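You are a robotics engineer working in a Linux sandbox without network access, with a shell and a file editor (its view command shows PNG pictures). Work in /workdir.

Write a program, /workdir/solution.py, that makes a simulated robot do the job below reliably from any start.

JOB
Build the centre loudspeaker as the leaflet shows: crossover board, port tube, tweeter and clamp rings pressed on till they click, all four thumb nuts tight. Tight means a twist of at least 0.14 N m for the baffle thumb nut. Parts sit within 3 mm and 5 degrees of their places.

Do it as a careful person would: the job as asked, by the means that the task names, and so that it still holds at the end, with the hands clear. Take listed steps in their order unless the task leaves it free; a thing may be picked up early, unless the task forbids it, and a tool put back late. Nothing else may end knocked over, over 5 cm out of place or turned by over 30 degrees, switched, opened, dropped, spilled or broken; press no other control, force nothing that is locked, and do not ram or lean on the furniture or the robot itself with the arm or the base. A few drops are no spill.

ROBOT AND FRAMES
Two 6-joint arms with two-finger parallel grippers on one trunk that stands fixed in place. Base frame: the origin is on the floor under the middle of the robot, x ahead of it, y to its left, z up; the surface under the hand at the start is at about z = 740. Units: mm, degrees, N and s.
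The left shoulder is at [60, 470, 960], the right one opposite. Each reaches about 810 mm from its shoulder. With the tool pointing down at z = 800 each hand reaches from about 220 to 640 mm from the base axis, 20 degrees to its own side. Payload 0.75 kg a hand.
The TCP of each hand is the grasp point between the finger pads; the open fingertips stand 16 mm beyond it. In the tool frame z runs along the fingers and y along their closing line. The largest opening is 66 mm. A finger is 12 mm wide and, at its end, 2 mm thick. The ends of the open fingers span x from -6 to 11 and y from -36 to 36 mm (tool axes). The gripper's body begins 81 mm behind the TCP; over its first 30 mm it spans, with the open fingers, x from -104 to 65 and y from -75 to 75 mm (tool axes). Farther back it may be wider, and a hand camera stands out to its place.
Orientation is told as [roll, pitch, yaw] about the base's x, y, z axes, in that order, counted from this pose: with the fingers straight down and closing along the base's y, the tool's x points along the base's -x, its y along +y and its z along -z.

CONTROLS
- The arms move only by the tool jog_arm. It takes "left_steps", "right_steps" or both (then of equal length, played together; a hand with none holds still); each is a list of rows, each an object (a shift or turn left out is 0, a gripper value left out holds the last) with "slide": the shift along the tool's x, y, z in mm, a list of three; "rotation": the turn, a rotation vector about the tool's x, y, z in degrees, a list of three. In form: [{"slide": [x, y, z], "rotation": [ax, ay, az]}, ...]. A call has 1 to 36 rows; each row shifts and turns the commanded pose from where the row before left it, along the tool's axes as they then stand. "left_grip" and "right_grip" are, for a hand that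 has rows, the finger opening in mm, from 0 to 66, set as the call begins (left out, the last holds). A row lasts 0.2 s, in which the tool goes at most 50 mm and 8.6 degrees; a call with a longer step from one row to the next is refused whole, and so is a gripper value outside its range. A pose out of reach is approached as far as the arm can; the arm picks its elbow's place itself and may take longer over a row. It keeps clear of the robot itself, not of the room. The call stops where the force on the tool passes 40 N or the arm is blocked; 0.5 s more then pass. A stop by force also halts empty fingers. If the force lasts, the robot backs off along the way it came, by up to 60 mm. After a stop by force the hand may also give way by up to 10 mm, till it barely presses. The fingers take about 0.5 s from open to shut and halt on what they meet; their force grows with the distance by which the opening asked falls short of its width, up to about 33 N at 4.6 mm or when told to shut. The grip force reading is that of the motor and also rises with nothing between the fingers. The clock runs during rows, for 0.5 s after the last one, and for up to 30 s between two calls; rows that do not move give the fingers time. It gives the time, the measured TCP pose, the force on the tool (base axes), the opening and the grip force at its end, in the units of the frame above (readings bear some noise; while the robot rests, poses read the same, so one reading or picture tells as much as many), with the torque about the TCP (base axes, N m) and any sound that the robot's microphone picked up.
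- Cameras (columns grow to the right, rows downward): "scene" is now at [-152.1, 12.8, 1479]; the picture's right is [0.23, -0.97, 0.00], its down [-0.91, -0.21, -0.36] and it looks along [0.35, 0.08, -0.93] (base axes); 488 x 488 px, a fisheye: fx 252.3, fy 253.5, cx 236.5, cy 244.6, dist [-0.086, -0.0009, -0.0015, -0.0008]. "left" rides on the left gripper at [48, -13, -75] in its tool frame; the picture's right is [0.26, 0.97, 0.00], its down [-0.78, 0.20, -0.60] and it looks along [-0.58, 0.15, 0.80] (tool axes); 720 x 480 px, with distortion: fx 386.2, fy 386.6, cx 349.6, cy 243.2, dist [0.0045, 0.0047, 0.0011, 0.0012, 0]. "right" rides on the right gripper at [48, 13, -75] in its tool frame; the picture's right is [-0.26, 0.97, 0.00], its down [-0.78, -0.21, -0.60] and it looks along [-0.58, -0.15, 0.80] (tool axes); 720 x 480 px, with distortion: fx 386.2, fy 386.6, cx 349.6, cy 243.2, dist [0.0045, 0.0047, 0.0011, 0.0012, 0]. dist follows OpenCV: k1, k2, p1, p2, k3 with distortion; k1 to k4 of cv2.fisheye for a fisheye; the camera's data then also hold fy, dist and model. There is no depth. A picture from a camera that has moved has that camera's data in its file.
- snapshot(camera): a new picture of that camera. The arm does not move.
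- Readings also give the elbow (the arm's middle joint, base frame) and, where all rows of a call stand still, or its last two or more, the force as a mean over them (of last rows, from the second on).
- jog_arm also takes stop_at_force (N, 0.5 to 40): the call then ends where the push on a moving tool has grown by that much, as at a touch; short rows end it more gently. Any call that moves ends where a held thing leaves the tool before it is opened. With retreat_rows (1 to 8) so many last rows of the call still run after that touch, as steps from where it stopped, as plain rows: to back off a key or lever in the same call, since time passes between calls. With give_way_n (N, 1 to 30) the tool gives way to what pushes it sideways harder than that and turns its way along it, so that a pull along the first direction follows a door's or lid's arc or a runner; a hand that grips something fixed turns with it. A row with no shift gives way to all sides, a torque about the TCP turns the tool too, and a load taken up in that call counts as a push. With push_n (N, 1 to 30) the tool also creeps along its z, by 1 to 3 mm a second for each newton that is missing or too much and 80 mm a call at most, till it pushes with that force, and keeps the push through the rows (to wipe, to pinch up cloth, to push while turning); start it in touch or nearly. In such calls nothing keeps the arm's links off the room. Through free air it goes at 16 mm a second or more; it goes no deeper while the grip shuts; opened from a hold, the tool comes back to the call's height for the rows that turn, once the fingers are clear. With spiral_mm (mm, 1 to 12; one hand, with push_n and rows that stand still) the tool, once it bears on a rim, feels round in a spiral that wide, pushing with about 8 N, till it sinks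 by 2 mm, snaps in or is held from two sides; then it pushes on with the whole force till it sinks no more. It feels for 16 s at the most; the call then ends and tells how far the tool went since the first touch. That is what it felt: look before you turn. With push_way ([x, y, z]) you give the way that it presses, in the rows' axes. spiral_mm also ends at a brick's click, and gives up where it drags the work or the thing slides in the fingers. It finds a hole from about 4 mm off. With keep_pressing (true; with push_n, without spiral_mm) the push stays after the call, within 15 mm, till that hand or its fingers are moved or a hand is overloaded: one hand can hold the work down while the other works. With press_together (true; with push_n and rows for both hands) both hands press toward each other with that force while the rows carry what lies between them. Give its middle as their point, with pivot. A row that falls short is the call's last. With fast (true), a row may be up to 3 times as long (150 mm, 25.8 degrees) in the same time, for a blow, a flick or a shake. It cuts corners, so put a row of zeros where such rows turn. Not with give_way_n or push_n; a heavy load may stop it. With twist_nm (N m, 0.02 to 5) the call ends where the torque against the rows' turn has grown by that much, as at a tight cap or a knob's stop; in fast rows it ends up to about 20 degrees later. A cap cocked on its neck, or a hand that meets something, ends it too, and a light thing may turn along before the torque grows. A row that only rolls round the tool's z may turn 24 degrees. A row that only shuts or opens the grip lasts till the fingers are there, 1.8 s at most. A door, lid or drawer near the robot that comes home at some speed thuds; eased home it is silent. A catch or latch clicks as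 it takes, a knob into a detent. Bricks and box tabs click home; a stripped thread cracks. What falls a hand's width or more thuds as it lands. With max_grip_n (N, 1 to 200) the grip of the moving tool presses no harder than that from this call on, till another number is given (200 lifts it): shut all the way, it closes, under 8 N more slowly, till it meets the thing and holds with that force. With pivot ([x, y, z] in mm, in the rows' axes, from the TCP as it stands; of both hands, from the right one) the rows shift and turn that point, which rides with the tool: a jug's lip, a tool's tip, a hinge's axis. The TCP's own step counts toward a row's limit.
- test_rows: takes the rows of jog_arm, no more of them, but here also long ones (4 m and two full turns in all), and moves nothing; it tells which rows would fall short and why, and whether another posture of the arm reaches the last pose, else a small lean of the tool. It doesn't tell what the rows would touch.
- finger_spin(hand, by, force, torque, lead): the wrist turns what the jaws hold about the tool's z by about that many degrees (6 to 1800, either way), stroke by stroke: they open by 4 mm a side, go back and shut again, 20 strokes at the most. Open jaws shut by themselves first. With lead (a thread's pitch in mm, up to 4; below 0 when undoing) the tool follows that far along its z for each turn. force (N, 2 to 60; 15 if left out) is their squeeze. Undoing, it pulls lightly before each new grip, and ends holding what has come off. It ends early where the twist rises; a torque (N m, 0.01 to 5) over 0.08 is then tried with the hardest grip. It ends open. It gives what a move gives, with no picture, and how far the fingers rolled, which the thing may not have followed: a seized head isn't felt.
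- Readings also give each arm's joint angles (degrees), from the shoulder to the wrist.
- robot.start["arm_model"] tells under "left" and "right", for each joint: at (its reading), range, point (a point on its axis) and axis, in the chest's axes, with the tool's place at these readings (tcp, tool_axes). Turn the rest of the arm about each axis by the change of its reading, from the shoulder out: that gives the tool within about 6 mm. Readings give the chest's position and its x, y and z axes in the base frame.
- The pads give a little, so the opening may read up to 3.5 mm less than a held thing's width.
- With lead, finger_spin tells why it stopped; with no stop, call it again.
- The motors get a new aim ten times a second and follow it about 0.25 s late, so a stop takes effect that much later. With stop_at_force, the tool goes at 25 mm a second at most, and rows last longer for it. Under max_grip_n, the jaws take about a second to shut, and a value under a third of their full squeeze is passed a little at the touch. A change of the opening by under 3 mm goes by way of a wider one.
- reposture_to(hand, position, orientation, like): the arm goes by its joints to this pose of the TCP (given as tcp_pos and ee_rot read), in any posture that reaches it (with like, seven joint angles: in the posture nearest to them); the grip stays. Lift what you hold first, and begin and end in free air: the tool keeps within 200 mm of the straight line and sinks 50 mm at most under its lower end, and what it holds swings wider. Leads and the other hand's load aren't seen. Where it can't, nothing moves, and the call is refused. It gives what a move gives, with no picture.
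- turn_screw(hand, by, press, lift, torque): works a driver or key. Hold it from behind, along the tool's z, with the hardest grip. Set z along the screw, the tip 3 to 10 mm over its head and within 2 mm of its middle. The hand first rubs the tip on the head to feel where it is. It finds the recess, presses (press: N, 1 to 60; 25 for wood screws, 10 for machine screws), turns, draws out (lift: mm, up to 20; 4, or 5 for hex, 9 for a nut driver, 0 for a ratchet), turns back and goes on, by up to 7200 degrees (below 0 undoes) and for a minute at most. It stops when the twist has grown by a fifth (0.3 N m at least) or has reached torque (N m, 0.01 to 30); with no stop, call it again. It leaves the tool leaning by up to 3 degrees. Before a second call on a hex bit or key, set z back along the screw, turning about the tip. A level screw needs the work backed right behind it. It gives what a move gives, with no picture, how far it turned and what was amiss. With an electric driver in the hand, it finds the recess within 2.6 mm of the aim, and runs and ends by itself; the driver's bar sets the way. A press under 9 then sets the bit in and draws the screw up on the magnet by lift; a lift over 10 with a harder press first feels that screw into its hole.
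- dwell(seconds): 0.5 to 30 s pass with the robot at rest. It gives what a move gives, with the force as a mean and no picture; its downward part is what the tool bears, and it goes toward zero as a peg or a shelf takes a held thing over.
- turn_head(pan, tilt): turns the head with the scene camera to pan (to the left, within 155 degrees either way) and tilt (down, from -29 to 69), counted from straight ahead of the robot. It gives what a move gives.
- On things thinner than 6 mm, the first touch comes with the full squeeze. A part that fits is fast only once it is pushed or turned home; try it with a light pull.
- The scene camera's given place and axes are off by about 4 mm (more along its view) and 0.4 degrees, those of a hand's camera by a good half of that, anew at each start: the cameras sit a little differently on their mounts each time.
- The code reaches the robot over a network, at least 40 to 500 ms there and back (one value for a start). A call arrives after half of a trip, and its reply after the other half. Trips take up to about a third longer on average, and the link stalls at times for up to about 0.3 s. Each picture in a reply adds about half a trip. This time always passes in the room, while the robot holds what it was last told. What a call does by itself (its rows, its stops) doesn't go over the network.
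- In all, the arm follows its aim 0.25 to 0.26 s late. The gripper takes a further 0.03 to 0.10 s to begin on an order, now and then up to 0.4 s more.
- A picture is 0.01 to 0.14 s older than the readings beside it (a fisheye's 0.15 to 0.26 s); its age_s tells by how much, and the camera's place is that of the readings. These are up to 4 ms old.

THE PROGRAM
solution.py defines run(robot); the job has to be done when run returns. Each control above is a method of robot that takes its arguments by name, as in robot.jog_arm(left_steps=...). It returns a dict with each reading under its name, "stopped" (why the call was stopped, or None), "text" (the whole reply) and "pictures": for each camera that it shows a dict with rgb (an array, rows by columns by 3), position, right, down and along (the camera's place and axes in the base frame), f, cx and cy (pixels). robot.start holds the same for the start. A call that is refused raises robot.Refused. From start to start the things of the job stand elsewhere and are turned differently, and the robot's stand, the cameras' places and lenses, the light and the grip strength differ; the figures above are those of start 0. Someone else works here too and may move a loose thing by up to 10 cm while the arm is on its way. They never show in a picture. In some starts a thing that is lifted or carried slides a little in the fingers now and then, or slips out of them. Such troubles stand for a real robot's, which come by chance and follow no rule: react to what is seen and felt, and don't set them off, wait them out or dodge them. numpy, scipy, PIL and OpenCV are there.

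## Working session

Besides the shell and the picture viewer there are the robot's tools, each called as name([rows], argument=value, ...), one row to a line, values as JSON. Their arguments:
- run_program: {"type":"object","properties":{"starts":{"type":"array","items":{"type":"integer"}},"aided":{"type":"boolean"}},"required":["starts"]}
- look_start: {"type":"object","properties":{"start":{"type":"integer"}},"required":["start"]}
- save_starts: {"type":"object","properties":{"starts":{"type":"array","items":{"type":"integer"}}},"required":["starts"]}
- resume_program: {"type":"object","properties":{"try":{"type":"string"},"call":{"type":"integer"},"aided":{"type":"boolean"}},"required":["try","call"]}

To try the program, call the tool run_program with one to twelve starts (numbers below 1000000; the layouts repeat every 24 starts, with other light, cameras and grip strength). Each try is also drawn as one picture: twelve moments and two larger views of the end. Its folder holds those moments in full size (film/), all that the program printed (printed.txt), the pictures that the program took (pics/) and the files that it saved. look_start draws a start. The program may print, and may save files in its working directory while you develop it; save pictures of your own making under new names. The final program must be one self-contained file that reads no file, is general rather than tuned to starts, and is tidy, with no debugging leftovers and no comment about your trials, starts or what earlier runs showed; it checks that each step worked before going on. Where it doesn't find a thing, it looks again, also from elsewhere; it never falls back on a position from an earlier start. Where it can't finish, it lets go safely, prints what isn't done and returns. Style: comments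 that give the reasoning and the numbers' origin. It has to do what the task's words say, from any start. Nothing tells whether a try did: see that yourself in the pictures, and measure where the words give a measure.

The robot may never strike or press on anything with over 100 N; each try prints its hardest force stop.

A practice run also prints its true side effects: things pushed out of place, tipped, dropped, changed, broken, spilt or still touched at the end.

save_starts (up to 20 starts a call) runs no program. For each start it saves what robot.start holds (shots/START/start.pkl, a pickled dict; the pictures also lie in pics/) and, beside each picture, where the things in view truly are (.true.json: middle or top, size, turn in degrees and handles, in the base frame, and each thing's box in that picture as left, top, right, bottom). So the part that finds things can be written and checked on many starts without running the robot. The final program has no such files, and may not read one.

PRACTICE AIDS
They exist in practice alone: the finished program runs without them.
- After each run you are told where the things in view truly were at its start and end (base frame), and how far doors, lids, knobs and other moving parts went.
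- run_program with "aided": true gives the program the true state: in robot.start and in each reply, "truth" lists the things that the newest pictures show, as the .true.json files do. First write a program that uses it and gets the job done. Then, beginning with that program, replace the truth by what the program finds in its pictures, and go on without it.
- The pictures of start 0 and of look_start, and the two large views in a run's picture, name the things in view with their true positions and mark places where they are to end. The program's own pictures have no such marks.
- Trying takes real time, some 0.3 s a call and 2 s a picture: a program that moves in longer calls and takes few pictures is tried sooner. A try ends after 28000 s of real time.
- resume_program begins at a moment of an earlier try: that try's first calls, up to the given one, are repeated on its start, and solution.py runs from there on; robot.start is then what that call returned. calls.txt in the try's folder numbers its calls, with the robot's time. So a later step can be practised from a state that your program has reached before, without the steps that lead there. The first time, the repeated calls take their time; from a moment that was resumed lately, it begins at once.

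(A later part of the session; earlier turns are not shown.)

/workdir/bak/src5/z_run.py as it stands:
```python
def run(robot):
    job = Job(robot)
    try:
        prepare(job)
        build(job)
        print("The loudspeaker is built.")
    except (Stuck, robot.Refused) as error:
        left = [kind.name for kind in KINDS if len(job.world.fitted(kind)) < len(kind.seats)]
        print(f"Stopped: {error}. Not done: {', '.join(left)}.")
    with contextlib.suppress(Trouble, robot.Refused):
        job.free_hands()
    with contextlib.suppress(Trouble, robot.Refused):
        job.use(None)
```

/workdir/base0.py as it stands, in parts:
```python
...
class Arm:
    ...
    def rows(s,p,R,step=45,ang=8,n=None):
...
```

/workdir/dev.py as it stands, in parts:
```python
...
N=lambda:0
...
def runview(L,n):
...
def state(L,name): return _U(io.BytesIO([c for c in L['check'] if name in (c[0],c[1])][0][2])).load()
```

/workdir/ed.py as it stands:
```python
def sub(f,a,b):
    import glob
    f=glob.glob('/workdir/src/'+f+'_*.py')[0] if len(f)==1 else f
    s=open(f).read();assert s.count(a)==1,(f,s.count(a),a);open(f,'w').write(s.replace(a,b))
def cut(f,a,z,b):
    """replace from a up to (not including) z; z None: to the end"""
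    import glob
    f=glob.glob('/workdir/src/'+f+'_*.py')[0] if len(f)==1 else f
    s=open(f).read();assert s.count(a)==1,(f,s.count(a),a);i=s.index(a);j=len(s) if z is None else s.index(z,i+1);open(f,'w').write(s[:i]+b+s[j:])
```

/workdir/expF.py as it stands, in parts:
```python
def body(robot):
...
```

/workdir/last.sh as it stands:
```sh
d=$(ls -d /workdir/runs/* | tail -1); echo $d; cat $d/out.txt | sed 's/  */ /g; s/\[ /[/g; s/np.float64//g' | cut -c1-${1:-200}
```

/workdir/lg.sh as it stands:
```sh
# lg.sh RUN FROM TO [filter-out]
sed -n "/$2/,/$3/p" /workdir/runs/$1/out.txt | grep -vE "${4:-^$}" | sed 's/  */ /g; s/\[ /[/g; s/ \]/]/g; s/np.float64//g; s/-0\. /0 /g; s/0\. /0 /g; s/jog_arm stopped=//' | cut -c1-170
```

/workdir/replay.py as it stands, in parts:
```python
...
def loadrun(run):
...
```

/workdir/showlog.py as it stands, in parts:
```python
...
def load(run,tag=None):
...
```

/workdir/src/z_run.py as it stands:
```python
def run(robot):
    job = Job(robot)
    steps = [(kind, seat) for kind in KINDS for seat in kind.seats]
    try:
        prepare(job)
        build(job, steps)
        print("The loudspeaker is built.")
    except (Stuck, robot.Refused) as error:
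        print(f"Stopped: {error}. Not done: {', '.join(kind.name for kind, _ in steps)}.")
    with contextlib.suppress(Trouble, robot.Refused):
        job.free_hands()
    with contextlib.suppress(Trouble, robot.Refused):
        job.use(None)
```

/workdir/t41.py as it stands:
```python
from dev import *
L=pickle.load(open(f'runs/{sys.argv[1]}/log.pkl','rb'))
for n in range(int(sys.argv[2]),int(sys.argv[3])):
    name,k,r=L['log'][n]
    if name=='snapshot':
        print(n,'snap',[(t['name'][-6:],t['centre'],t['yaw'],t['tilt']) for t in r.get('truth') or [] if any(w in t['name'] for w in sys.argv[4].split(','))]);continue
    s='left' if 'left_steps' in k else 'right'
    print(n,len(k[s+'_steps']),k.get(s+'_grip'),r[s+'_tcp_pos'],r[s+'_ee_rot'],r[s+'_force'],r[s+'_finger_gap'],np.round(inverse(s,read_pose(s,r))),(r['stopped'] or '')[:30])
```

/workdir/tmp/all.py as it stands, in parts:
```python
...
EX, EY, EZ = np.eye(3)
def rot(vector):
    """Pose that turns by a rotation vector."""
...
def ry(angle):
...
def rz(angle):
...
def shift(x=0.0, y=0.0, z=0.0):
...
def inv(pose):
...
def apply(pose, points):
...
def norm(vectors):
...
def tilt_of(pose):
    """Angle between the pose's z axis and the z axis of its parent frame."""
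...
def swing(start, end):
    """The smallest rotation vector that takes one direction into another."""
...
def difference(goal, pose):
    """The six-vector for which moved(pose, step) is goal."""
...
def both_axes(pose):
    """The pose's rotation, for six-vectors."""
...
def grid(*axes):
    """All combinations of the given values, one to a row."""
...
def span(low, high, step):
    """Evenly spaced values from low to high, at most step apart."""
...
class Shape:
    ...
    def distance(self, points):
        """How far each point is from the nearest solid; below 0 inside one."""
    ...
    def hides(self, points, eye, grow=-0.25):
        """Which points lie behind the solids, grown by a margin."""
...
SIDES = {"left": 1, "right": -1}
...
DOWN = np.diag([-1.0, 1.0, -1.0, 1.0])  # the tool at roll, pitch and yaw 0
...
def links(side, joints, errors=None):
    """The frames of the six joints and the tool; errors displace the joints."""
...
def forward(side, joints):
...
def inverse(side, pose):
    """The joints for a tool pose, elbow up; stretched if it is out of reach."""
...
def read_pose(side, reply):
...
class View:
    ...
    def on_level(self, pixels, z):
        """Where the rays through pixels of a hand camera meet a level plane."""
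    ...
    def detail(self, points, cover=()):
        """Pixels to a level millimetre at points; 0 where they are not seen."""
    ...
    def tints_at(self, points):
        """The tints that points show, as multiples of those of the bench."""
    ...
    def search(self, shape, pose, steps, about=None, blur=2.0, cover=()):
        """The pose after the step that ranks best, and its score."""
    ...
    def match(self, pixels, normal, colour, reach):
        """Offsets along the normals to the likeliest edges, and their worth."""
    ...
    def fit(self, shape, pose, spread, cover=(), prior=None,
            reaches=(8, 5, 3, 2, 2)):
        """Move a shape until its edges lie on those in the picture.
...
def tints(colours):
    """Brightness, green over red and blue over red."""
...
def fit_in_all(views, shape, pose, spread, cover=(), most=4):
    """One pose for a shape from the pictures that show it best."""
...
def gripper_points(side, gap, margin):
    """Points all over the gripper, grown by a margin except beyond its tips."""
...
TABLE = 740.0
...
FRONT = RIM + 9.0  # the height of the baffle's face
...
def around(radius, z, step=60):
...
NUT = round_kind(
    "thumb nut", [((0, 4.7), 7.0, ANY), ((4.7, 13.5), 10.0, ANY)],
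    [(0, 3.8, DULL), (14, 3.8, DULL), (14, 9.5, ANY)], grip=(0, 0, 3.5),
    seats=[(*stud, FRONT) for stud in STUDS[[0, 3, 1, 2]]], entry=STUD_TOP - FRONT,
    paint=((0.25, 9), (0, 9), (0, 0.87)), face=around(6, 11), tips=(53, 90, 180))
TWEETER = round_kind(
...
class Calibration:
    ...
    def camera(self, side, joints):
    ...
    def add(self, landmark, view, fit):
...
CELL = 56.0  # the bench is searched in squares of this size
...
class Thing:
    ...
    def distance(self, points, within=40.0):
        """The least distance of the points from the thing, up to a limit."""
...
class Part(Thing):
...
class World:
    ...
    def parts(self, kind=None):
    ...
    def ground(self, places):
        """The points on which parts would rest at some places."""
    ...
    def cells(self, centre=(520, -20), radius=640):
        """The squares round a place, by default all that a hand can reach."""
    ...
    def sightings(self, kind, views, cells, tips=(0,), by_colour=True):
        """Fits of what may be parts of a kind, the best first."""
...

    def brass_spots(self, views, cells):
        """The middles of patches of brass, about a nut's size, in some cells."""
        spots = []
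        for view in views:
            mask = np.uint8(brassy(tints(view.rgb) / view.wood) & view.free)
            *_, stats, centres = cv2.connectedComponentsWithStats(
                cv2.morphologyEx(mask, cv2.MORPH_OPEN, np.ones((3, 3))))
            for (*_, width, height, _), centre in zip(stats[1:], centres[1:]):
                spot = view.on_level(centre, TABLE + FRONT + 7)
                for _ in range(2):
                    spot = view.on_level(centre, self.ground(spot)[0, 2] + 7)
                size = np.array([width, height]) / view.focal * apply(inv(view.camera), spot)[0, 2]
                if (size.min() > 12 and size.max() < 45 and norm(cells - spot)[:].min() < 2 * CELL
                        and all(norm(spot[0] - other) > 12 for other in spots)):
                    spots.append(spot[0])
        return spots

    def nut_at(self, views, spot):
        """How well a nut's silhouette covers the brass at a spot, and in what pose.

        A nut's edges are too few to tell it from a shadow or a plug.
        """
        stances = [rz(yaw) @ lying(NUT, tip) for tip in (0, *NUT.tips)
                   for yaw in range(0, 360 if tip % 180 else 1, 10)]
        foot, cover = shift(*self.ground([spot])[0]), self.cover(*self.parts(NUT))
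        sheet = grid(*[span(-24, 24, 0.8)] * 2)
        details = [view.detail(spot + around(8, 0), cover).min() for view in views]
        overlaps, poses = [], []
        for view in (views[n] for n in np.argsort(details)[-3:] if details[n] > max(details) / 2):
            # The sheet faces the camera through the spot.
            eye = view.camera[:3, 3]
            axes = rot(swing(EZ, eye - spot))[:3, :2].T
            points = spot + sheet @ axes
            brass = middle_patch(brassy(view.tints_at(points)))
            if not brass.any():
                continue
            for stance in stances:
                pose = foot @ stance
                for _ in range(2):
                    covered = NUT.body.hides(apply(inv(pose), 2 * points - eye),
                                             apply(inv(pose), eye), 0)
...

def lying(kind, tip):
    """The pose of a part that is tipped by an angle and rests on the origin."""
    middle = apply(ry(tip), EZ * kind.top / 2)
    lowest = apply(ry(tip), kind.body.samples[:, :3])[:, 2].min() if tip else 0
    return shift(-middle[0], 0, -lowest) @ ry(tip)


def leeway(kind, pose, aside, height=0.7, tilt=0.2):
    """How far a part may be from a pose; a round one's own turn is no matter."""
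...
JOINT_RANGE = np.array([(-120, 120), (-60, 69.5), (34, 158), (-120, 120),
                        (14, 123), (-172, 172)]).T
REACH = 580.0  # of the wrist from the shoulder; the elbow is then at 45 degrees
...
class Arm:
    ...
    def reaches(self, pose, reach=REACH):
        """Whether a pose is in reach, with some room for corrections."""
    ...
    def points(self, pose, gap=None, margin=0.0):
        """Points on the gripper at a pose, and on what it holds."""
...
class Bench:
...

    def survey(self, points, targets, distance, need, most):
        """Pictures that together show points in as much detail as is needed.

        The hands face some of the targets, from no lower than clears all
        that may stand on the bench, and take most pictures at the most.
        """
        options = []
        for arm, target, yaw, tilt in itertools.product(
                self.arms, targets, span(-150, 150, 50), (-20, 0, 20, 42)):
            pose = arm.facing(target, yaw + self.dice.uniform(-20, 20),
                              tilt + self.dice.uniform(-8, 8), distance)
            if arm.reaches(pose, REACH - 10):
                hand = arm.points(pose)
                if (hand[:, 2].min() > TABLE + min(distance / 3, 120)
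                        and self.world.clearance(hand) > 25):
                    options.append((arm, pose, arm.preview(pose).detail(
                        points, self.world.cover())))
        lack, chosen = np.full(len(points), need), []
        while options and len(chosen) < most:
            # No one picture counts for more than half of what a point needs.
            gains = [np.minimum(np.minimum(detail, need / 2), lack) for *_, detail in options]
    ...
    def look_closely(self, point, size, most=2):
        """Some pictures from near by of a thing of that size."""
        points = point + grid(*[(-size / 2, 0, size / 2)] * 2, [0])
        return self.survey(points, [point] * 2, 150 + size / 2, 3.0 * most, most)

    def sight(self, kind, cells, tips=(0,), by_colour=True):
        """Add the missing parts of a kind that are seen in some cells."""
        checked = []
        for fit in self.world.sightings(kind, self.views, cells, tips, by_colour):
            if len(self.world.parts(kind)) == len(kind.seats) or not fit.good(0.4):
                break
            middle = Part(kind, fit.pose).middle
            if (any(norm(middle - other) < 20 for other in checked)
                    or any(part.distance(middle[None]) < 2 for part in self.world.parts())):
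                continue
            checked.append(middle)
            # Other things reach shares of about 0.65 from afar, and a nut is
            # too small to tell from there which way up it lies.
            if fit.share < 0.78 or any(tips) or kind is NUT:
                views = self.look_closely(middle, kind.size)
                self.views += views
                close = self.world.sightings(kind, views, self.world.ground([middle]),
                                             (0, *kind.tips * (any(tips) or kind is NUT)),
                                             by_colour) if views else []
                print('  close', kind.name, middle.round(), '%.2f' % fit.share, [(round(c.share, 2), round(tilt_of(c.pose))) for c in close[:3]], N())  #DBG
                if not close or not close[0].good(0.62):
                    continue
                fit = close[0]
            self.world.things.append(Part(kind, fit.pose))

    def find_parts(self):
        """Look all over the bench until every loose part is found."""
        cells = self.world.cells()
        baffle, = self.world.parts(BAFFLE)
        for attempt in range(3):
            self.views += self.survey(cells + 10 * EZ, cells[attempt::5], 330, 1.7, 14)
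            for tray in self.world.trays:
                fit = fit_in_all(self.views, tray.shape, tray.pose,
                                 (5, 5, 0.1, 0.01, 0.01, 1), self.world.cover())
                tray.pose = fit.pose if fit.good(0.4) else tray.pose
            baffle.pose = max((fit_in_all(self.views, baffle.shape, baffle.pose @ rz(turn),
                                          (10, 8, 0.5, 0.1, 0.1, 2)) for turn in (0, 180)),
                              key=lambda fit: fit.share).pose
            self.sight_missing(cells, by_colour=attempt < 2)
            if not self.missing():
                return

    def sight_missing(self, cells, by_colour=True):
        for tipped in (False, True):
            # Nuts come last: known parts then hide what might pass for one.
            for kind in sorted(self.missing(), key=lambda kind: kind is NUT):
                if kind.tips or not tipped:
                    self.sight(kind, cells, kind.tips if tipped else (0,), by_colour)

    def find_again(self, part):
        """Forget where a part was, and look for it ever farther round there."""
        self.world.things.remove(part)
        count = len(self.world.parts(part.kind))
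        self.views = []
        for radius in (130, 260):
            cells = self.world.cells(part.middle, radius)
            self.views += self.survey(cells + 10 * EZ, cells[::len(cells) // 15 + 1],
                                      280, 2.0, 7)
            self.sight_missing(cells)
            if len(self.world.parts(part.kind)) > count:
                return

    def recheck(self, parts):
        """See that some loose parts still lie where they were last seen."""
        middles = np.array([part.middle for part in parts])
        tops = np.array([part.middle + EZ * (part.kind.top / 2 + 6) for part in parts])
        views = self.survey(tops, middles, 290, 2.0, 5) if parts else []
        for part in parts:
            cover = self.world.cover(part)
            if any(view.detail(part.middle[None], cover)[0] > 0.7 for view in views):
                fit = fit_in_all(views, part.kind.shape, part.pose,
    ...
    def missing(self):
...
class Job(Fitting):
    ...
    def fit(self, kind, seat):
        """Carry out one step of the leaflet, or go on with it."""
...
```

View /workdir/tmp/m.png

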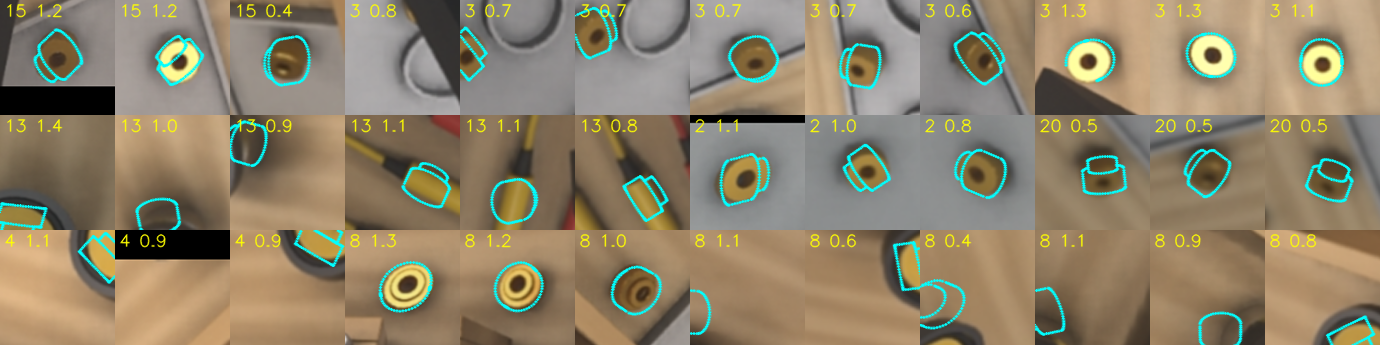

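```bash
cd /workdir; cat > e3.py <<'E'
from ed import *
cut('h','    def brass_spots(self','def lying','''    def brass_spots(self, views, cells):
        """The middles of patches of brass, about a nut's size, in some cells."""
        spots = []
        for view in views:
            mask = np.uint8(brassy(tints(view.rgb) / view.wood) & view.free)
            *_, boxes, centres = cv2.connectedComponentsWithStats(
                cv2.morphologyEx(mask, cv2.MORPH_OPEN, np.ones((3, 3))))
            for box, centre in zip(boxes[1:], centres[1:]):
                spot = view.on_level(centre, TABLE + FRONT + 7)
                for _ in range(2):
                    spot = view.on_level(centre, self.ground(spot)[0, 2] + 7)
                size = box[2:4] / view.focal * apply(inv(view.camera), spot[0])[2]
                if (size.min() > 12 and size.max() < 45 and norm(cells - spot).min() < 2 * CELL
                        and all(norm(spot[0] - other) > 8 for other in spots)):
                    spots.append(spot[0])
        return spots

    def nuts_at(self, views, spot):
        """For each way a nut can lie, how well it covers the brass at a spot, and its pose.

        A nut has too few edges to tell it from a shadow or a plug by them.
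        """
        foot, cover = shift(*self.ground([spot])[0]), self.cover(*self.parts(NUT))
        details = [view.detail(spot + around(9, 0), cover).min() for view in views]
        patches = [BrassPatch(views[n], spot) for n in np.argsort(details)[-3:]
                   if details[n] > 0.6 * max(details)]
        if not any(patch.brass.any() for patch in patches):
            return [(0.0, foot)]

        def in_all(stance):
            overlaps, poses = zip(*(patch.cover_with(foot @ stance) for patch in patches))
            return np.mean(overlaps), np.average(poses, axis=0, weights=overlaps)

        return [max((in_all(rz(yaw) @ lying(NUT, tip))
                     for yaw in range(0, 360 if tip % 180 else 1, 10)),
                    key=lambda found: found[0]) for tip in (0, *NUT.tips)]


def brassy(tints):
    """Brass has less blue than wood and more green than orange; glare pales it."""
    green, blue = tints[..., 1], tints[..., 2]
    return (blue < 0.82 + 1.8 * np.maximum(green - 1, 0)) & (green > 0.77) & (green < 1.35)


class BrassPatch:
    """The brass that a picture shows at a spot, on a sheet that faces the camera."""

    def __init__(self, view, spot):
        self.eye, self.ray = view.camera[:3, 3], view.camera[:3, 3] - spot
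        across = span(-24, 24, 0.8)
        self.points = spot + grid(across, across) @ rot(swing(EZ, self.ray))[:3, :2].T
        sheet = np.uint8(brassy(view.tints_at(self.points))).reshape(len(across), -1)
        middle = [outline for outline in cv2.findContours(
            sheet, cv2.RETR_EXTERNAL, cv2.CHAIN_APPROX_NONE)[0]
            if cv2.pointPolygonTest(outline, [len(across) / 2] * 2, True) > -4]
        self.brass = cv2.drawContours(0 * sheet, middle, -1, 1, cv2.FILLED).ravel() > 0

    def cover_with(self, pose):
        """Slide a nut onto the brass; returns their overlap and the nut's pose."""
        if not self.brass.any():
            return 0.0, pose
        for _ in range(2):
            covered = NUT.body.hides(apply(inv(pose), self.points - self.ray),
                                     apply(inv(pose), self.eye), 0)
            step = self.points[self.brass].mean(0) - self.points[covered].mean(0)
            pose = shift(*step - self.ray * step[2] / self.ray[2]) @ pose
        return (covered & self.brass).sum() / (covered | self.brass).sum(), pose


'''.replace('self.points - self.ray','2 * self.points - self.eye'))
sub('k','def survey(self, points, targets, distance, need, most)','def survey(self, points, targets, ranges, need, most)')
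sub('k','''        The hands face some of the targets, from no lower than clears all
        that may stand on the bench, and take most pictures at the most.
''','''        The hands face some of the targets from one of the ranges, no lower
        than clears all that may stand on the bench, and take most pictures at
        the most. Straight from above, heights do not show and brass glares.
''')
sub('k','''        for arm, target, yaw, tilt in itertools.product(
                self.arms, targets, span''','''        for arm, target, distance, yaw, tilt in itertools.product(
                self.arms, targets, ranges, span''')
sub('k','''            if arm.reaches(pose, REACH - 10):
                hand''','''            height = (pose @ arm.mount)[2, 3] - target[2]
            if height < 0.95 * distance and arm.reaches(pose, REACH - 10):
                hand''')
sub('k','[point] * 2, 150 + size / 2, 3.0 * most, most)','[point], np.add((150, 185, 230), size / 2), 3.0 * most, most)')
sub('k','cells[attempt::5], 330,','cells[attempt::5], [330],')
sub('k','280, 2.0, 7)','[280], 2.0, 7)')
sub('k','middles, 290,','middles, [290],')
cut('k','            # Other things reach shares','                print(\'  close','''            # Other things reach shares of about 0.65 from afar.
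            if fit.share < 0.78 or any(tips):
                self.views += self.look_closely(middle, kind.size)
                close = self.world.sightings(kind, self.views, self.world.ground([middle]),
                                             {0, *tips}, by_colour)
''')
sub('k','''    def find_parts(self):''','''    def sight_nuts(self, cells):
        """Add the missing nuts that are seen in some cells."""
        def likeness(found):
            overlap, pose = found
            return overlap + 0.5 * fit_in_all(self.views, NUT.shape, pose, leeway(NUT, pose, 1),
                                              self.world.cover(), 2).share

        spots = [(max(overlap for overlap, _ in self.world.nuts_at(self.views, spot)), spot)
                 for spot in self.world.brass_spots(self.views, cells)]
        # Nuts overlap their brass by over 0.8, other things by 0.7 at the most.
        for overlap, spot in sorted(spots, key=lambda found: -found[0]):
            if NUT not in self.missing() or overlap < 0.66:
                break
            if all(part.distance(spot[None]) > 3 for part in self.world.parts()):
                self.views += self.look_closely(spot, NUT.size)
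                print('  close nut', spot.round(), '%.2f' % overlap, ['%.2f+%.2f' % (f[0], 2 * (likeness(f) - f[0])) for f in self.world.nuts_at(self.views, spot)], N())  #DBG
                overlap, pose = max(self.world.nuts_at(self.views, spot), key=likeness)
                if overlap > 0.76:
                    self.world.things.append(Part(NUT, pose))

    def find_parts(self):''')
cut('k','        for tipped in (False, True)','    def find_again','''        for tipped in (False, True):
            for kind in self.missing():
                if kind is not NUT and (kind.tips or not tipped):
                    self.sight(kind, cells, kind.tips if tipped else (0,), by_colour)
        if NUT in self.missing():
            self.sight_nuts(cells)

''')
sub('f','''    paint=((0.25, 9), (0, 9), (0, 0.87)), face=around(6, 11), tips=(53, 90, 180))''','''    tips=(53, 90, 180))''')
E
python3 e3.py; cat > t45.py <<'E'
from dev import *
for run in sys.argv[1:]:
    L=loadrun(run);J=state(L,'find_parts')
    W=J.world;W.things=[t for t in W.things if getattr(t,'kind',0) is not NUT]
    end=[c[1] for c in L['check'] if c[0]=='find_parts'][0];V=[];T={}
    for o in L['looks']:
        if o['n']<=min(end,90):
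            v=runview(L,o['n']);a=[a for a in J.arms if a.side==v.side][0];v.wood=a.sample.wood
            v.camera=J.calibration.camera(v.side,inverse(v.side,v.given@inv(J.calibration.mounts[v.side])));V.append(v)
            for t in L['log'][o['n']][2].get('truth') or []:
                if 'nut' in t['name']: T[tuple(t['centre'])]=t
    t0=time.time();J.views=V;J.look_closely=lambda *a:[];J.missing=lambda:[NUT];print(run);J.sight_nuts(W.cells());out=[]
    for p in W.parts(NUT):
        m=p.middle;t=min(T.values(),key=lambda t:norm(t['centre']-m));d=norm(t['centre']-m)
        out.append('%d/%d'%(round(tilt_of(p.pose)),t['tilt']) if d<12 else 'FALSE')
    print('  %.0fs'%(time.time()-t0),*out)
E
OMP_NUM_THREADS=1 python3 t45.py $(ls runs | grep -E "^02[01]") | sed 's/  */ /g; s/close nut//; s/0\././g' | cut -c1-90
```

```text
020_start0
  [ 371. -373. 747.] .97 ['.97+.75', '.94+.46', '.82+.33', '.96+.54'] 0
  [ 698. -333. 747.] .96 ['.96+.75', '.95+.42', '.84+.29', '.93+.44'] 0
  [ 546. -151. 753.] .94 ['.90+.81', '.91+.44', '.88+.34', '.94+.45'] 0
  [ 425. -292. 753.] .94 ['.91+.74', '.90+.35', '.87+.32', '.94+.47'] 0
  [ 547. -55. 747.] .68 ['.64+.25', '.66+.32', '.68+.58', '.64+.24'] 0
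 14s 0/0 0/0 0/0 0/0
020_start15
  [ 329. -137. 753.] .97 ['.95+.66', '.92+.35', '.82+.31', '.97+.60'] 0
  [313. 96. 747.] .96 ['.96+.84', '.93+.49', '.86+.39', '.95+.48'] 0
  [562. -31. 747.] .94 ['.94+.94', '.92+.60', '.91+.64', '.92+.55'] 0
  [ 487. -601. 747.] .75 ['.64+.28', '.65+.34', '.75+.60', '.64+.26'] 0
  [ 269. -259. 747.] .67 ['.67+.79', '.65+.46', '.61+.41', '.67+.54'] 0
 12s 0/0 0/0 0/0
020_start20
  [ 637. -265. 747.] .97 ['.96+.73', '.92+.43', '.82+.42', '.97+.53'] 0
  [ 575. -301. 747.] .96 ['.93+.73', '.91+.38', '.84+.25', '.96+.45'] 0
  [593. 46. 747.] .95 ['.95+.80', '.91+.61', '.91+.51', '.93+.62'] 0
  [ 262. -108. 747.] .78 ['.77+.77', '.76+.38', '.72+.31', '.78+.46'] 0
  [ 485. -651. 747.] .68 ['.63+.26', '.68+.39', '.65+.39', '.62+.33'] 0
  [ 445. -649. 747.] .66 ['.62+.29', '.65+.31', '.66+.45', '.62+.30'] 0
 18s 0/0 0/0 0/0 0/0
020_start3
  [417. -96. 747.] .97 ['.97+.81', '.92+.49', '.86+.36', '.95+.51'] 0
  [419. -29. 747.] .97 ['.97+.87', '.92+.52', '.87+.40', '.95+.49'] 0
  [ 518. -206. 753.] .95 ['.92+.82', '.91+.39', '.83+.37', '.95+.52'] 0
  [ 593. -255. 753.] .84 ['.83+.75', '.80+.42', '.79+.29', '.84+.60'] 0
 14s 0/0 0/0 0/0 0/0
021_start1
  [ 639. -167. 747.] .97 ['.97+.66', '.93+.42', '.80+.28', '.94+.61'] 0
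  [582. 53. 747.] .97 ['.97+.85', '.93+.55', '.87+.43', '.96+.46'] 0
  [374. -57. 747.] .96 ['.96+.85', '.93+.41', '.82+.32', '.94+.59'] 0
  [ 527. -195. 753.] .94 ['.92+.67', '.89+.36', '.85+.30', '.94+.47'] 0
  [ 496. -601. 747.] .74 ['.69+.29', '.74+.58', '.72+.41', '.68+.27'] 0
 15s 0/0 0/0 0/0 0/0
021_start13
  [308. -2. 747.] .97 ['.97+.81', '.94+.51', '.80+.33', '.93+.50'] 0
  [ 406. -361. 747.] .96 ['.96+.85', '.94+.44', '.75+.37', '.92+.58'] 0
  [ 646. -157. 747.] .95 ['.95+.87', '.92+.58', '.91+.40', '.94+.55'] 0
  [ 459. -333. 747.] .94 ['.74+.42', '.74+.46', '.94+.66', '.77+.41'] 0
 15s 0/0 0/0 0/0 90/90
021_start2
  [ 444. -461. 747.] .97 ['.97+.86', '.93+.44', '.77+.34', '.95+.61'] 0
  [ 487. -263. 753.] .97 ['.95+.69', '.91+.28', '.82+.24', '.97+.50'] 0
  [ 314. -348. 747.] .97 ['.97+.89', '.93+.42', '.80+.30', '.95+.54'] 0
  [ 318. -306. 747.] .96 ['.94+.82', '.92+.43', '.81+.38', '.96+.61'] 0
  [ 536. -653. 747.] .69 ['.65+.37', '.69+.52', '.66+.38', '.65+.26'] 0
 12s 0/0 0/0 0/0 0/0
021_start20
  [ 637. -265. 747.] .97 ['.96+.82', '.92+.48', '.83+.40', '.97+.52'] 0
  [265. -99. 747.] .96 ['.96+.66', '.93+.33', '.81+.29', '.95+.54'] 0
  [593. 46. 747.] .96 ['.96+.87', '.94+.48', '.90+.60', '.96+.52'] 0
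  [ 576. -301. 747.] .96 ['.94+.76', '.92+.38', '.82+.27', '.96+.53'] 0
  [ 485. -654. 747.] .77 ['.68+.30', '.77+.34', '.72+.42', '.69+.21'] 0
 13s 0/0 0/0 0/0 0/0 FALSE
021_start4
  [362. 73. 747.] .97 ['.97+.77', '.94+.35', '.82+.37', '.94+.55'] 0
  [655. 168. 747.] .97 ['.97+.78', '.95+.46', '.89+.29', '.93+.37'] 0
  [ 293. -136. 747.] .96 ['.96+.75', '.92+.47', '.82+.35', '.95+.52'] 0
  [ 645. -14. 747.] .96 ['.96+.79', '.95+.39', '.75+.27', '.91+.63'] 0
 11s 0/0 0/0 0/0 0/0
021_start8
  [31. 4. 747.] .97 ['.97+.89', '.94+.47', '.82+.37', '.93+.47'] 0
  [532. -81. 747.] .96 ['.95+.69', '.92+.50', '.85+.46', '.96+.82'] 0
  [ 525. -198. 753.] .96 ['.93+.82', '.91+.41', '.83+.37', '.96+.54'] 0
  [478. -91. 747.] .90 ['.80+.59', '.84+.53', '.90+.84', '.82+.53'] 0
  [ 453. -601. 747.] .71 ['.65+.34', '.70+.38', '.71+.30', '.65+.24'] 0
 14s 0/0 180/180 0/0 90/90
```

```bash
cd /workdir; grep -E "carry thumb" runs/021_start20/out.txt; sh lg.sh 021_start20 "STEP thumb nut 526" "at 550"; python3 t41.py 021_start20 531 541 nut | sed 's/, / /g' | cut -c1-170; sh lg.sh 021_start8 "checkpoint baffle1" "at 500" "cab "| cut -c1-110;  python3 show.py 021_start20 3 0.6 528 531 540
```

```text
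STEP thumb nut 526
 watch 0.75 98 [0.8 0 -0.1 -0.] 528
 watch 0.72 94 [-0.2 0.1 -0.1 -0.] 531
 pick thumb nut left lean 20 gap 42.0 miss [8. -1. -20.8] 535
Trying again: the fingers did not get the thumb nut.
 at 538
 watch 0.72 94 [0.1 -0.1 -0.1 -0.] 540
 watch 0.75 98 [-0.2 0.1 0.1 0.] 543
 pick thumb nut left lean 20 gap 42.0 miss [9.8 -3.8 -20.3] 547
Trying again: the fingers did not get the thumb nut.
 at 550
531 snap [('mb nut' [593.0 45.0 747.0] 148.0 0) ('mb nut' [265.0 -103.0 747.0] 110.0 0) ('mb nut' [575.0 -301.0 747.0] 25.0 0)]
532 2 None [248.0 -98.2 776.8] [1.8 19.4 168.6] [-4.1 17.9 5.6] 41.7 [  77.   57.   55.  -20.   60. -106.] 
533 3 None [248.1 -98.7 776.8] [1.9 19.4 168.5] [-3.3 11.4 4.7] 41.7 [  77.   57.   55.  -19.   60. -106.] 
534 3 None [248.1 -98.7 776.8] [1.9 19.4 168.5] [-3.0 10.3 5.8] 41.7 [  77.   57.   55.  -19.   60. -106.] 
535 3 None [248.2 -98.9 776.7] [1.9 19.4 168.5] [-3.1 8.6 6.2] 41.7 [  77.   57.   54.  -19.   60. -106.] 
536 1 0.0 [248.1 -99.3 776.3] [2.2 19.2 168.4] [-2.0 -0.4 4.6] 0.0 [  77.   57.   55.  -19.   60. -106.] 
537 1 42.0 [248.4 -99.9 776.0] [2.1 19.2 168.4] [0.7 -6.9 5.8] 42.1 [  77.   57.   54.  -19.   60. -106.] 
538 6 None [233.6 -98.2 808.6] [2.2 19.1 168.4] [4.2 -20.1 -5.9] 42.1 [  79.   53.   56.  -19.   63. -106.] 
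539 2 66.0 [234.3 -94.5 815.1] [1.8 19.3 168.5] [4.3 -19.4 -5.2] 66.3 [  79.   52.   57.  -19.   63. -106.] 
540 snap [('mb nut' [593.0 45.0 747.0] 148.0 0) ('mb nut' [265.0 -103.0 747.0] 110.0 0) ('mb nut' [575.0 -301.0 747.0] 25.0 0)]
== checkpoint baffle1 call 456 real 979
STEP thumb nut 456
 watch 0.92 120 [2. -2.2 0.2 0.] 459
 watch 0.69 90 [0.1 0.1 0.2 -0.] 462
 pick thumb nut right lean 30 gap 42.0 miss [0.1 0.4 0.5] 466
 hold 0.67 0.87 77 gap 19.0 [0.4 0 -0.5 -0.1 2. -0.1] 469
 hold 0.67 0.70 64 gap 19.0 [-0.1 0.1 0.2 -0.1 0.2 -0.1] 472
 hold 0.69 0.69 61 gap 19.0 474
 over 2.5 [-0.1 0.5 15.9 -0.3 0.1 -0.1]
 lower 4.0 [-1.6 1.1 12. 0.3 0.4 -0.2] [-4. -18. 6.] 480
 hold 0.72 0.72 64 gap 19.0 483
 over 3 [0.2 -0.4 14.5 0 -0.3 0.]
 lower 4.0 [-2.6 0.6 11.3 0.5 0.8 0.3] [6. 22. 12.] 487
 hold 0.54 0.77 65 gap 18.9 [1.1 -0.2 0.3 -0.1 5.5 0.] 490
 [492] stopped in row 3 (right hand): the force on the tool passed its limit at 40 N (the readings are from af
 [494] stopped in row 4 (right hand): the force on the tool passed its limit at 40 N (the readings are from af
 over 2.5 [25.3 -7.6 -1.1 -1. -5.2 0.4]
 [496] stopped in row 4 (right hand): the force on the tool passed its limit at 40 N (the readings are from af
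 lower 4.0 [24.9 -7.7 -1.1 -0.9 -5. 0.4] [-2. -6. 2.] 496
 seen 0.24 31 [9.8 0.3 -1.2 -0.1 1.3 -0.] 500
Trying again: the thumb nut is not to be seen in its place.
 at 500
3
```

View /workdir/tmp/m.png

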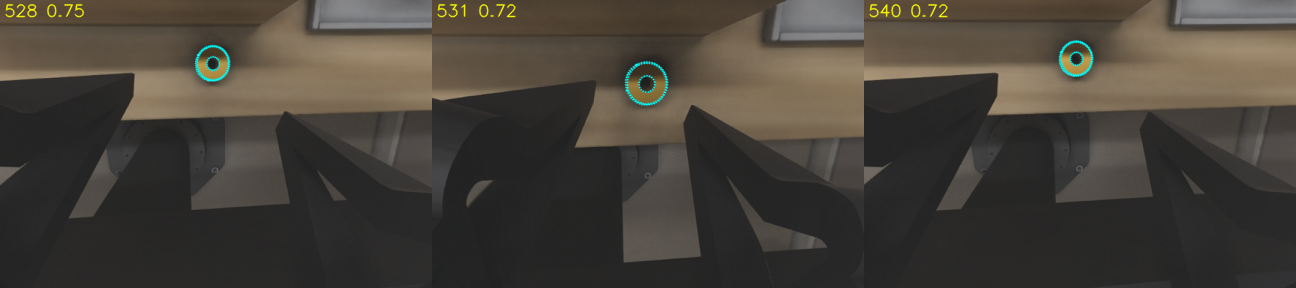

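```bash
cd /workdir; python3 - <<'E'
import pickle,glob,re,collections
L=pickle.load(open('runs/021_start20/log.pkl','rb'))
print(L['log'][533][2]['text'][:420]);print([k for k in L['log'][533][2]])
C=collections.Counter()
for f in glob.glob('runs/02[01]*/log.pkl'):
    for i,(n,k,r) in enumerate(pickle.load(open(f,'rb'))['log']):
        if n=='jog_arm':
            for l in r['text'].split('\n'):
                if not re.match(r'(left_|right_|time|chest|head)',l): C[f[5:16],re.sub(r'[-\d.]+','#',l)[:230]]+=1
D=collections.defaultdict(list)
for (f,l),c in C.items(): D[l].append((f,c))
for l,v in D.items(): print(l,v if len(v)<6 else len(v))
E
python3 t41.py 021_start8 484 497 nutx | sed 's/, / /g' | cut -c1-150
```

```text
time: 993.8
left_tcp_pos: [248.1, -98.7, 776.8]
left_ee_rot: [1.9, 19.4, 168.5]
left_force: [-3.3, 11.4, 4.7]
left_moment: [0.26, 0.29, 0.0]
left_finger_gap: 41.7
left_gripper_force: 0.1
left_joint angles: [77.2, 56.8, 0.0, 54.7, -19.6, 60.0, -106.0]
left_elbow: [124.5, 195.6, 1077.7]
left hand out of reach, approached as far as the arm can: row 2 (row 2: the arm would meet the robot's body; short by 6.0 mm and 0.0 d
['stopped', 'text', 'time', 'left_tcp_pos', 'left_ee_rot', 'left_force', 'left_moment', 'left_finger_gap', 'left_gripper_force', 'left_joint angles', 'left_elbow', 'left hand out of reach, approached as far as the arm can', 'right_tcp_pos', 'right_ee_rot', 'right_force', 'right_moment', 'right_finger_gap', 'right_gripper_force', 'right_joint angles', 'right_elbow', "left joints allow a turn about the tool's z of", 'chest position', 'chest axes', 'head pan, tilt', 'truth', 'pictures']
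left joints allow a turn about the tool's z of: [#, #] 10
right joints allow a turn about the tool's z of: [#, #] 10
heard: snap 10
stopped in row # (left hand): the held thing left the tool; the commanded pose is now the measured one 6
stopped in row # (right hand): the torque grew by the amount asked; the commanded pose is now the measured one [('020_start3/', 1)]
stopped in row # (left hand): the torque grew by the amount asked; the commanded pose is now the measured one [('020_start3/', 2)]
left hand out of reach, approached as far as the arm can: row # (row #: the arm is stretched; short by # mm and # degrees) [('020_start3/', 1)]
stopped in row # (right hand): the held thing left the tool; the commanded pose is now the measured one [('021_start1/', 1), ('021_start13', 1)]
left hand out of reach, approached as far as the arm can: row # (row #: the arm would meet the robot's body; short by # mm and # degrees) [('021_start20', 24)]
stops so far: #, the hardest at # N [('021_start4/', 393), ('021_start8/', 244)]
stopped in row # (left hand): the force on the tool passed its limit at # N (the readings are from after the stop); the commanded pose is now the measured one [('021_start4/', 4)]
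right hand out of reach, approached as far as the arm can: row # (row #: the arm would meet the robot's body; short by # mm and # degrees) [('021_start8/', 3)]
stopped in row # (right hand): the force on the tool passed its limit at # N (the readings are from after the stop); the commanded pose is now the measured one [('021_start8/', 3)]
484 2 None [240.1 174.5 858.3] [1.9 27.2 -117.6] [7.7 33.0 -1.9] 19.0 [  77.   57.   40.  -10.   57. -162.] 
485 1 None [241.0 174.4 855.4] [2.3 27.2 -117.6] [2.0 5.4 4.4] 19.0 [  77.   57.   40.  -11.   57. -161.] 
486 1 None [240.0 174.2 852.6] [2.3 26.9 -117.3] [-1.2 1.1 4.1] 19.0 [  77.   58.   40.  -10.   57. -162.] 
487 5 None [240.7 176.8 849.1] [2.2 28.1 -117.0] [6.0 22.1 12.0] 18.9 [  77.   58.   41.  -11.   55. -161.] 
488 2 None [240.6 176.9 849.2] [2.2 28.2 -117.0] [2.2 8.7 4.1] 18.9 [  77.   57.   41.  -11.   55. -161.] 
489 3 None [239.1 172.0 857.1] [2.2 26.9 -117.2] [-1.1 1.9 -7.8] 18.9 [  77.   56.   41.  -10.   57. -162.] 
490 snap []
491 3 None [233.3 147.4 838.9] [3.7 17.2 -116.6] [-4.0 -18.5 20.8] 18.9 [  77.   59.   37.   -8.   68. -164.] 
492 4 None [233.8 149.2 838.9] [3.8 16.5 -116.8] [6.4 26.7 5.4] 18.9 [  77.   61.   33.   -8.   71. -164.] stopped in row 3 (right hand):
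493 4 None [234.0 149.0 838.9] [3.4 16.6 -116.9] [-2.1 -6.2 15.3] 18.9 [  77.   61.   34.   -8.   70. -164.] 
494 4 None [234.0 149.5 838.9] [3.6 16.2 -116.9] [1.6 5.9 2.8] 18.9 [  77.   62.   32.   -8.   72. -165.] stopped in row 4 (right hand):
495 4 None [234.2 149.1 838.8] [3.5 16.6 -116.8] [2.3 16.6 27.3] 18.9 [  77.   61.   34.   -8.   70. -165.] 
496 10 None [234.0 149.4 838.8] [3.5 16.8 -116.8] [-2.3 -6.1 2.0] 18.9 [  77.   61.   34.   -8.   70. -164.] stopped in row 4 (right hand):
```

```bash
cd /workdir; python3 - <<'E'
import pickle,glob,re,numpy as np
for run in ('021_start8','020_start3'):
  L=pickle.load(open(f'runs/{run}/log.pkl','rb'))
  for i,(n,k,r) in enumerate(L['log']):
    for key in r:
        if 'out of reach' in key: s=key.split()[0];print(i,r[key],r[s+'_tcp_pos'],r[s+'_ee_rot'])
  if run=='021_start8':
    for i in (489,491): print([(np.round(x['slide'],1).tolist(),np.round(x['rotation'],1).tolist()) for x in L['log'][i][1]['right_steps']])
E
cat > exp9.py <<'E'
def body(robot):
    rng=np.random.default_rng(0);R=[]
    for side in SIDES:
        here=read_pose(side,robot.start);k=0
        while k<330:
            pose=shift(rng.uniform(150,330),rng.uniform(-260,260),rng.uniform(750,1000))@rz(rng.uniform(0,360))@ry(rng.uniform(0,45))@rz(rng.uniform(0,360))@DOWN
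            q=inverse(side,pose)
            if (q<JOINT_RANGE[0]).any() or (q>JOINT_RANGE[1]).any(): continue
            k+=1;d=both_axes(here).T@difference(pose,here)
            # by joints, in a few rows
            q0=inverse(side,here);rows=[];last=here
            for p in [shift(70*np.sin(np.pi*t)**.5)@forward(side,q0+(q-q0)*t) for t in (.25,.5,.75)]+[pose]:
                d=both_axes(last).T@difference(p,last);rows.append({'slide':d[:3].tolist(),'rotation':d[3:].tolist()});last=p
            try: r=robot.test_rows(**{side+'_steps':rows})
            except robot.Refused as e: continue
            R.append((side,pose,r['text']))
    _pk.dump(R,open('body.pkl','wb'))
    for r in R[:6]: print(r[2][:500])
E
python3 build.py exp9.py
```

```text
491 row 3 (row 3: the arm would meet the robot's body; short by 11.0 mm and 2.0 degrees) [233.3, 147.4, 838.9] [3.7, 17.2, -116.6]
492 row 3 (row 3: the arm would meet the robot's body; short by 7.0 mm and 1.0 degrees) [233.8, 149.2, 838.9] [3.8, 16.5, -116.8]
494 row 4 (row 4: the arm would meet the robot's body; short by 11.0 mm and 1.0 degrees) [234.0, 149.5, 838.9] [3.6, 16.2, -116.9]
[([19.1, 1.2, -28.8], [0.6, 2.4, 0.6]), ([0.5, 0.6, -3.4], [-0.0, -0.4, 0.1]), ([0.5, 0.6, -3.4], [-0.0, -0.4, 0.1])]
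[([-26.9, 2.3, 31.8], [-0.8, -6.5, -0.4]), ([-35.7, 5.1, 26.4], [-1.4, -7.4, -0.7]), ([-32.0, 4.0, 30.9], [-1.4, -7.4, -0.7])]
714 row 1 (row 1: the arm is stretched; short by 0.0 mm and 3.0 degrees) [480.7, 69.4, 841.1] [-1.3, 0.6, -29.4]
```

run_program(starts=[0], aided=true)

```text
start 0: the program ran to its end; ended at 197 s after 660 calls; force stops 0; side effects: none; picture: runs/022_start0/film.png
truly, at the start (base frame, mm): speaker cabinet middle [542.0, 114.0, 788.0], turned -90.0 degrees; window brace middle [547.0, 380.0, 778.0], turned -8.0 degrees; front baffle middle [535.0, 523.0, 762.0], turned -8.0 degrees; felt pad middle [417.0, 183.0, 751.0], turned 44.0 degrees; felt pad middle [382.0, 97.0, 751.0], turned -88.0 degrees; woofer middle [425.0, -230.0, 767.0], turned 107.0 degrees; woofer middle [399.0, -3.0, 761.0], turned -15.0 degrees; crossover board middle [661.0, 81.0, 751.0], turned 106.0 degrees; tweeter middle [742.0, -244.0, 752.0], turned 84.0 degrees; port tube middle [489.0, -138.0, 773.0], turned 170.0 degrees; clamp ring middle [494.0, -405.0, 746.0], turned 12.0 degrees; clamp ring middle [515.0, -200.0, 752.0], turned -90.0 degrees; baffle thumb nut middle [372.0, -370.0, 747.0], turned 165.0 degrees; baffle thumb nut middle [427.0, -294.0, 753.0], turned -58.0 degrees; baffle thumb nut middle [698.0, -331.0, 747.0], turned 52.0 degrees; baffle thumb nut middle [547.0, -146.0, 753.0], turned -5.0 degrees
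truly, at the end (base frame, mm): speaker cabinet middle [542.0, 114.0, 788.0], turned -90.0 degrees; window brace middle [547.0, 380.0, 778.0], turned -8.0 degrees; front baffle middle [535.0, 523.0, 762.0], turned -8.0 degrees; felt pad middle [417.0, 183.0, 751.0], turned 44.0 degrees; felt pad middle [382.0, 97.0, 751.0], turned -88.0 degrees; woofer middle [425.0, -230.0, 767.0], turned 107.0 degrees; woofer middle [399.0, -3.0, 761.0], turned -15.0 degrees; crossover board middle [661.0, 81.0, 751.0], turned 106.0 degrees; tweeter middle [742.0, -244.0, 752.0], turned 84.0 degrees; port tube middle [489.0, -138.0, 773.0], turned 170.0 degrees; clamp ring middle [494.0, -405.0, 746.0], turned 12.0 degrees; clamp ring middle [515.0, -200.0, 752.0], turned -90.0 degrees; baffle thumb nut middle [372.0, -370.0, 747.0], turned 165.0 degrees; baffle thumb nut middle [427.0, -294.0, 753.0], turned -58.0 degrees; baffle thumb nut middle [698.0, -331.0, 747.0], turned 52.0 degrees; baffle thumb nut middle [547.0, -146.0, 753.0], turned -5.0 degrees
```

```bash
cd /workdir; sh last.sh 400
```

```text
/workdir/runs/022_start0
every row is in reach
left hand would fall short: row 4 (row 4: the arm would meet the robot's body; short by 17.0 mm and 2.0 degrees; no clear posture reaches the last pose from here)
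every row is in reach
every row is in reach
left hand would fall short: row 4 (row 4: the arm would meet the robot's body; short by 13.0 mm and 1.0 degrees; no clear posture reaches the last pose from here)
every row is in reach
END calls 660 MB 102 real 149 cpu 2
```

```bash
cd /workdir; cat > t46.py <<'E'
from dev import *
import re
from scipy.optimize import differential_evolution as de
R=pickle.load(open('runs/022_start0/body.pkl','rb'));D=[]
for s,P,t in R:
    if 'every row' in t: y=0
    elif re.search(r"row 4: the arm would meet the robot's body",t) and 'short: row 4' in t: y=1
    else: continue
    G=gripper_points(s,66,0.);W=apply(P,G);D.append((y,W,G,s,P,float(re.search(r'short by ([\d.]+)',t).group(1)) if y else 0))
Y=np.array([d[0] for d in D]);W=np.array([d[1] for d in D]);G=D[0][2];print(len(D),Y.sum())
F=np.array([[f[:3,3] for f in links(d[3],inverse(d[3],d[4]))] for d in D])
ax=np.array([apply(d[4],np.outer(np.linspace(-200,-110,5),EZ)) for d in D]);fore=F[:,2,None]+np.linspace(0,1,12)[:,None]*(F[:,4]-F[:,2])[:,None]
hand=(G[:,2]>-111)|(G[:,0]<-36)
def dist(p,a,b,c): e=np.stack([p[...,0]-a,abs(p[...,1])-b,p[...,2]-c],-1);return norm(np.maximum(e,0))+np.minimum(e.max(-1),0)
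def model(v): return np.minimum(np.minimum(dist(W[:,hand],*v[:3]).min(1)-v[3],dist(ax,*v[:3]).min(1)-v[4]),dist(fore,*v[:3]).min(1)-v[5])
r=de(lambda v:np.log1p(np.exp(np.clip(model(v)*(2*Y-1)/4,-20,4))).sum(),[(-50,150),(0,300),(800,1400),(0,150),(0,200),(0,200)],maxiter=40,popsize=8,seed=0);m=model(r.x);print(r.x,((m<0)!=Y).sum(),np.sort(m[Y==1])[-10:],np.sort(m[Y==0])[:10])
for b in (0,40,80,120):
    m=dist(W,0,b,2000).min(1);print(b,np.sort(m[Y==1])[-8:],np.sort(m[Y==0])[:8])
E
OMP_NUM_THREADS=1 python3 t46.py
```

```text
646 117
[149.92 291.29 806.76  26.39  91.52  73.28] 8 [-3.77 -3.74 -3.36 -2.23 -1.24 -0.12  0.86  1.54  2.9   3.9 ] [-5.38 -3.26 -3.16 -0.37  0.8   1.53  1.64  2.33  3.26  3.44]
0 [232.43 236.89 237.7  238.45 240.23 241.05 246.53 263.05] [17.39 18.78 21.49 26.07 27.37 31.01 35.78 39.51]
40 [204.1  208.27 208.42 210.53 213.2  217.28 217.77 235.63] [ 1.2   7.61 12.81 14.57 18.67 18.75 19.4  22.03]
80 [179.   180.42 181.91 182.57 185.58 188.69 188.71 208.94] [-10.16  -0.82   3.74   4.88  10.54  11.79  12.24  18.67]
120 [162.59 162.63 162.72 164.97 166.6  168.94 172.57 185.11] [-19.6   -9.26  -7.09  -3.43   0.45   4.74   6.97  10.77]
```

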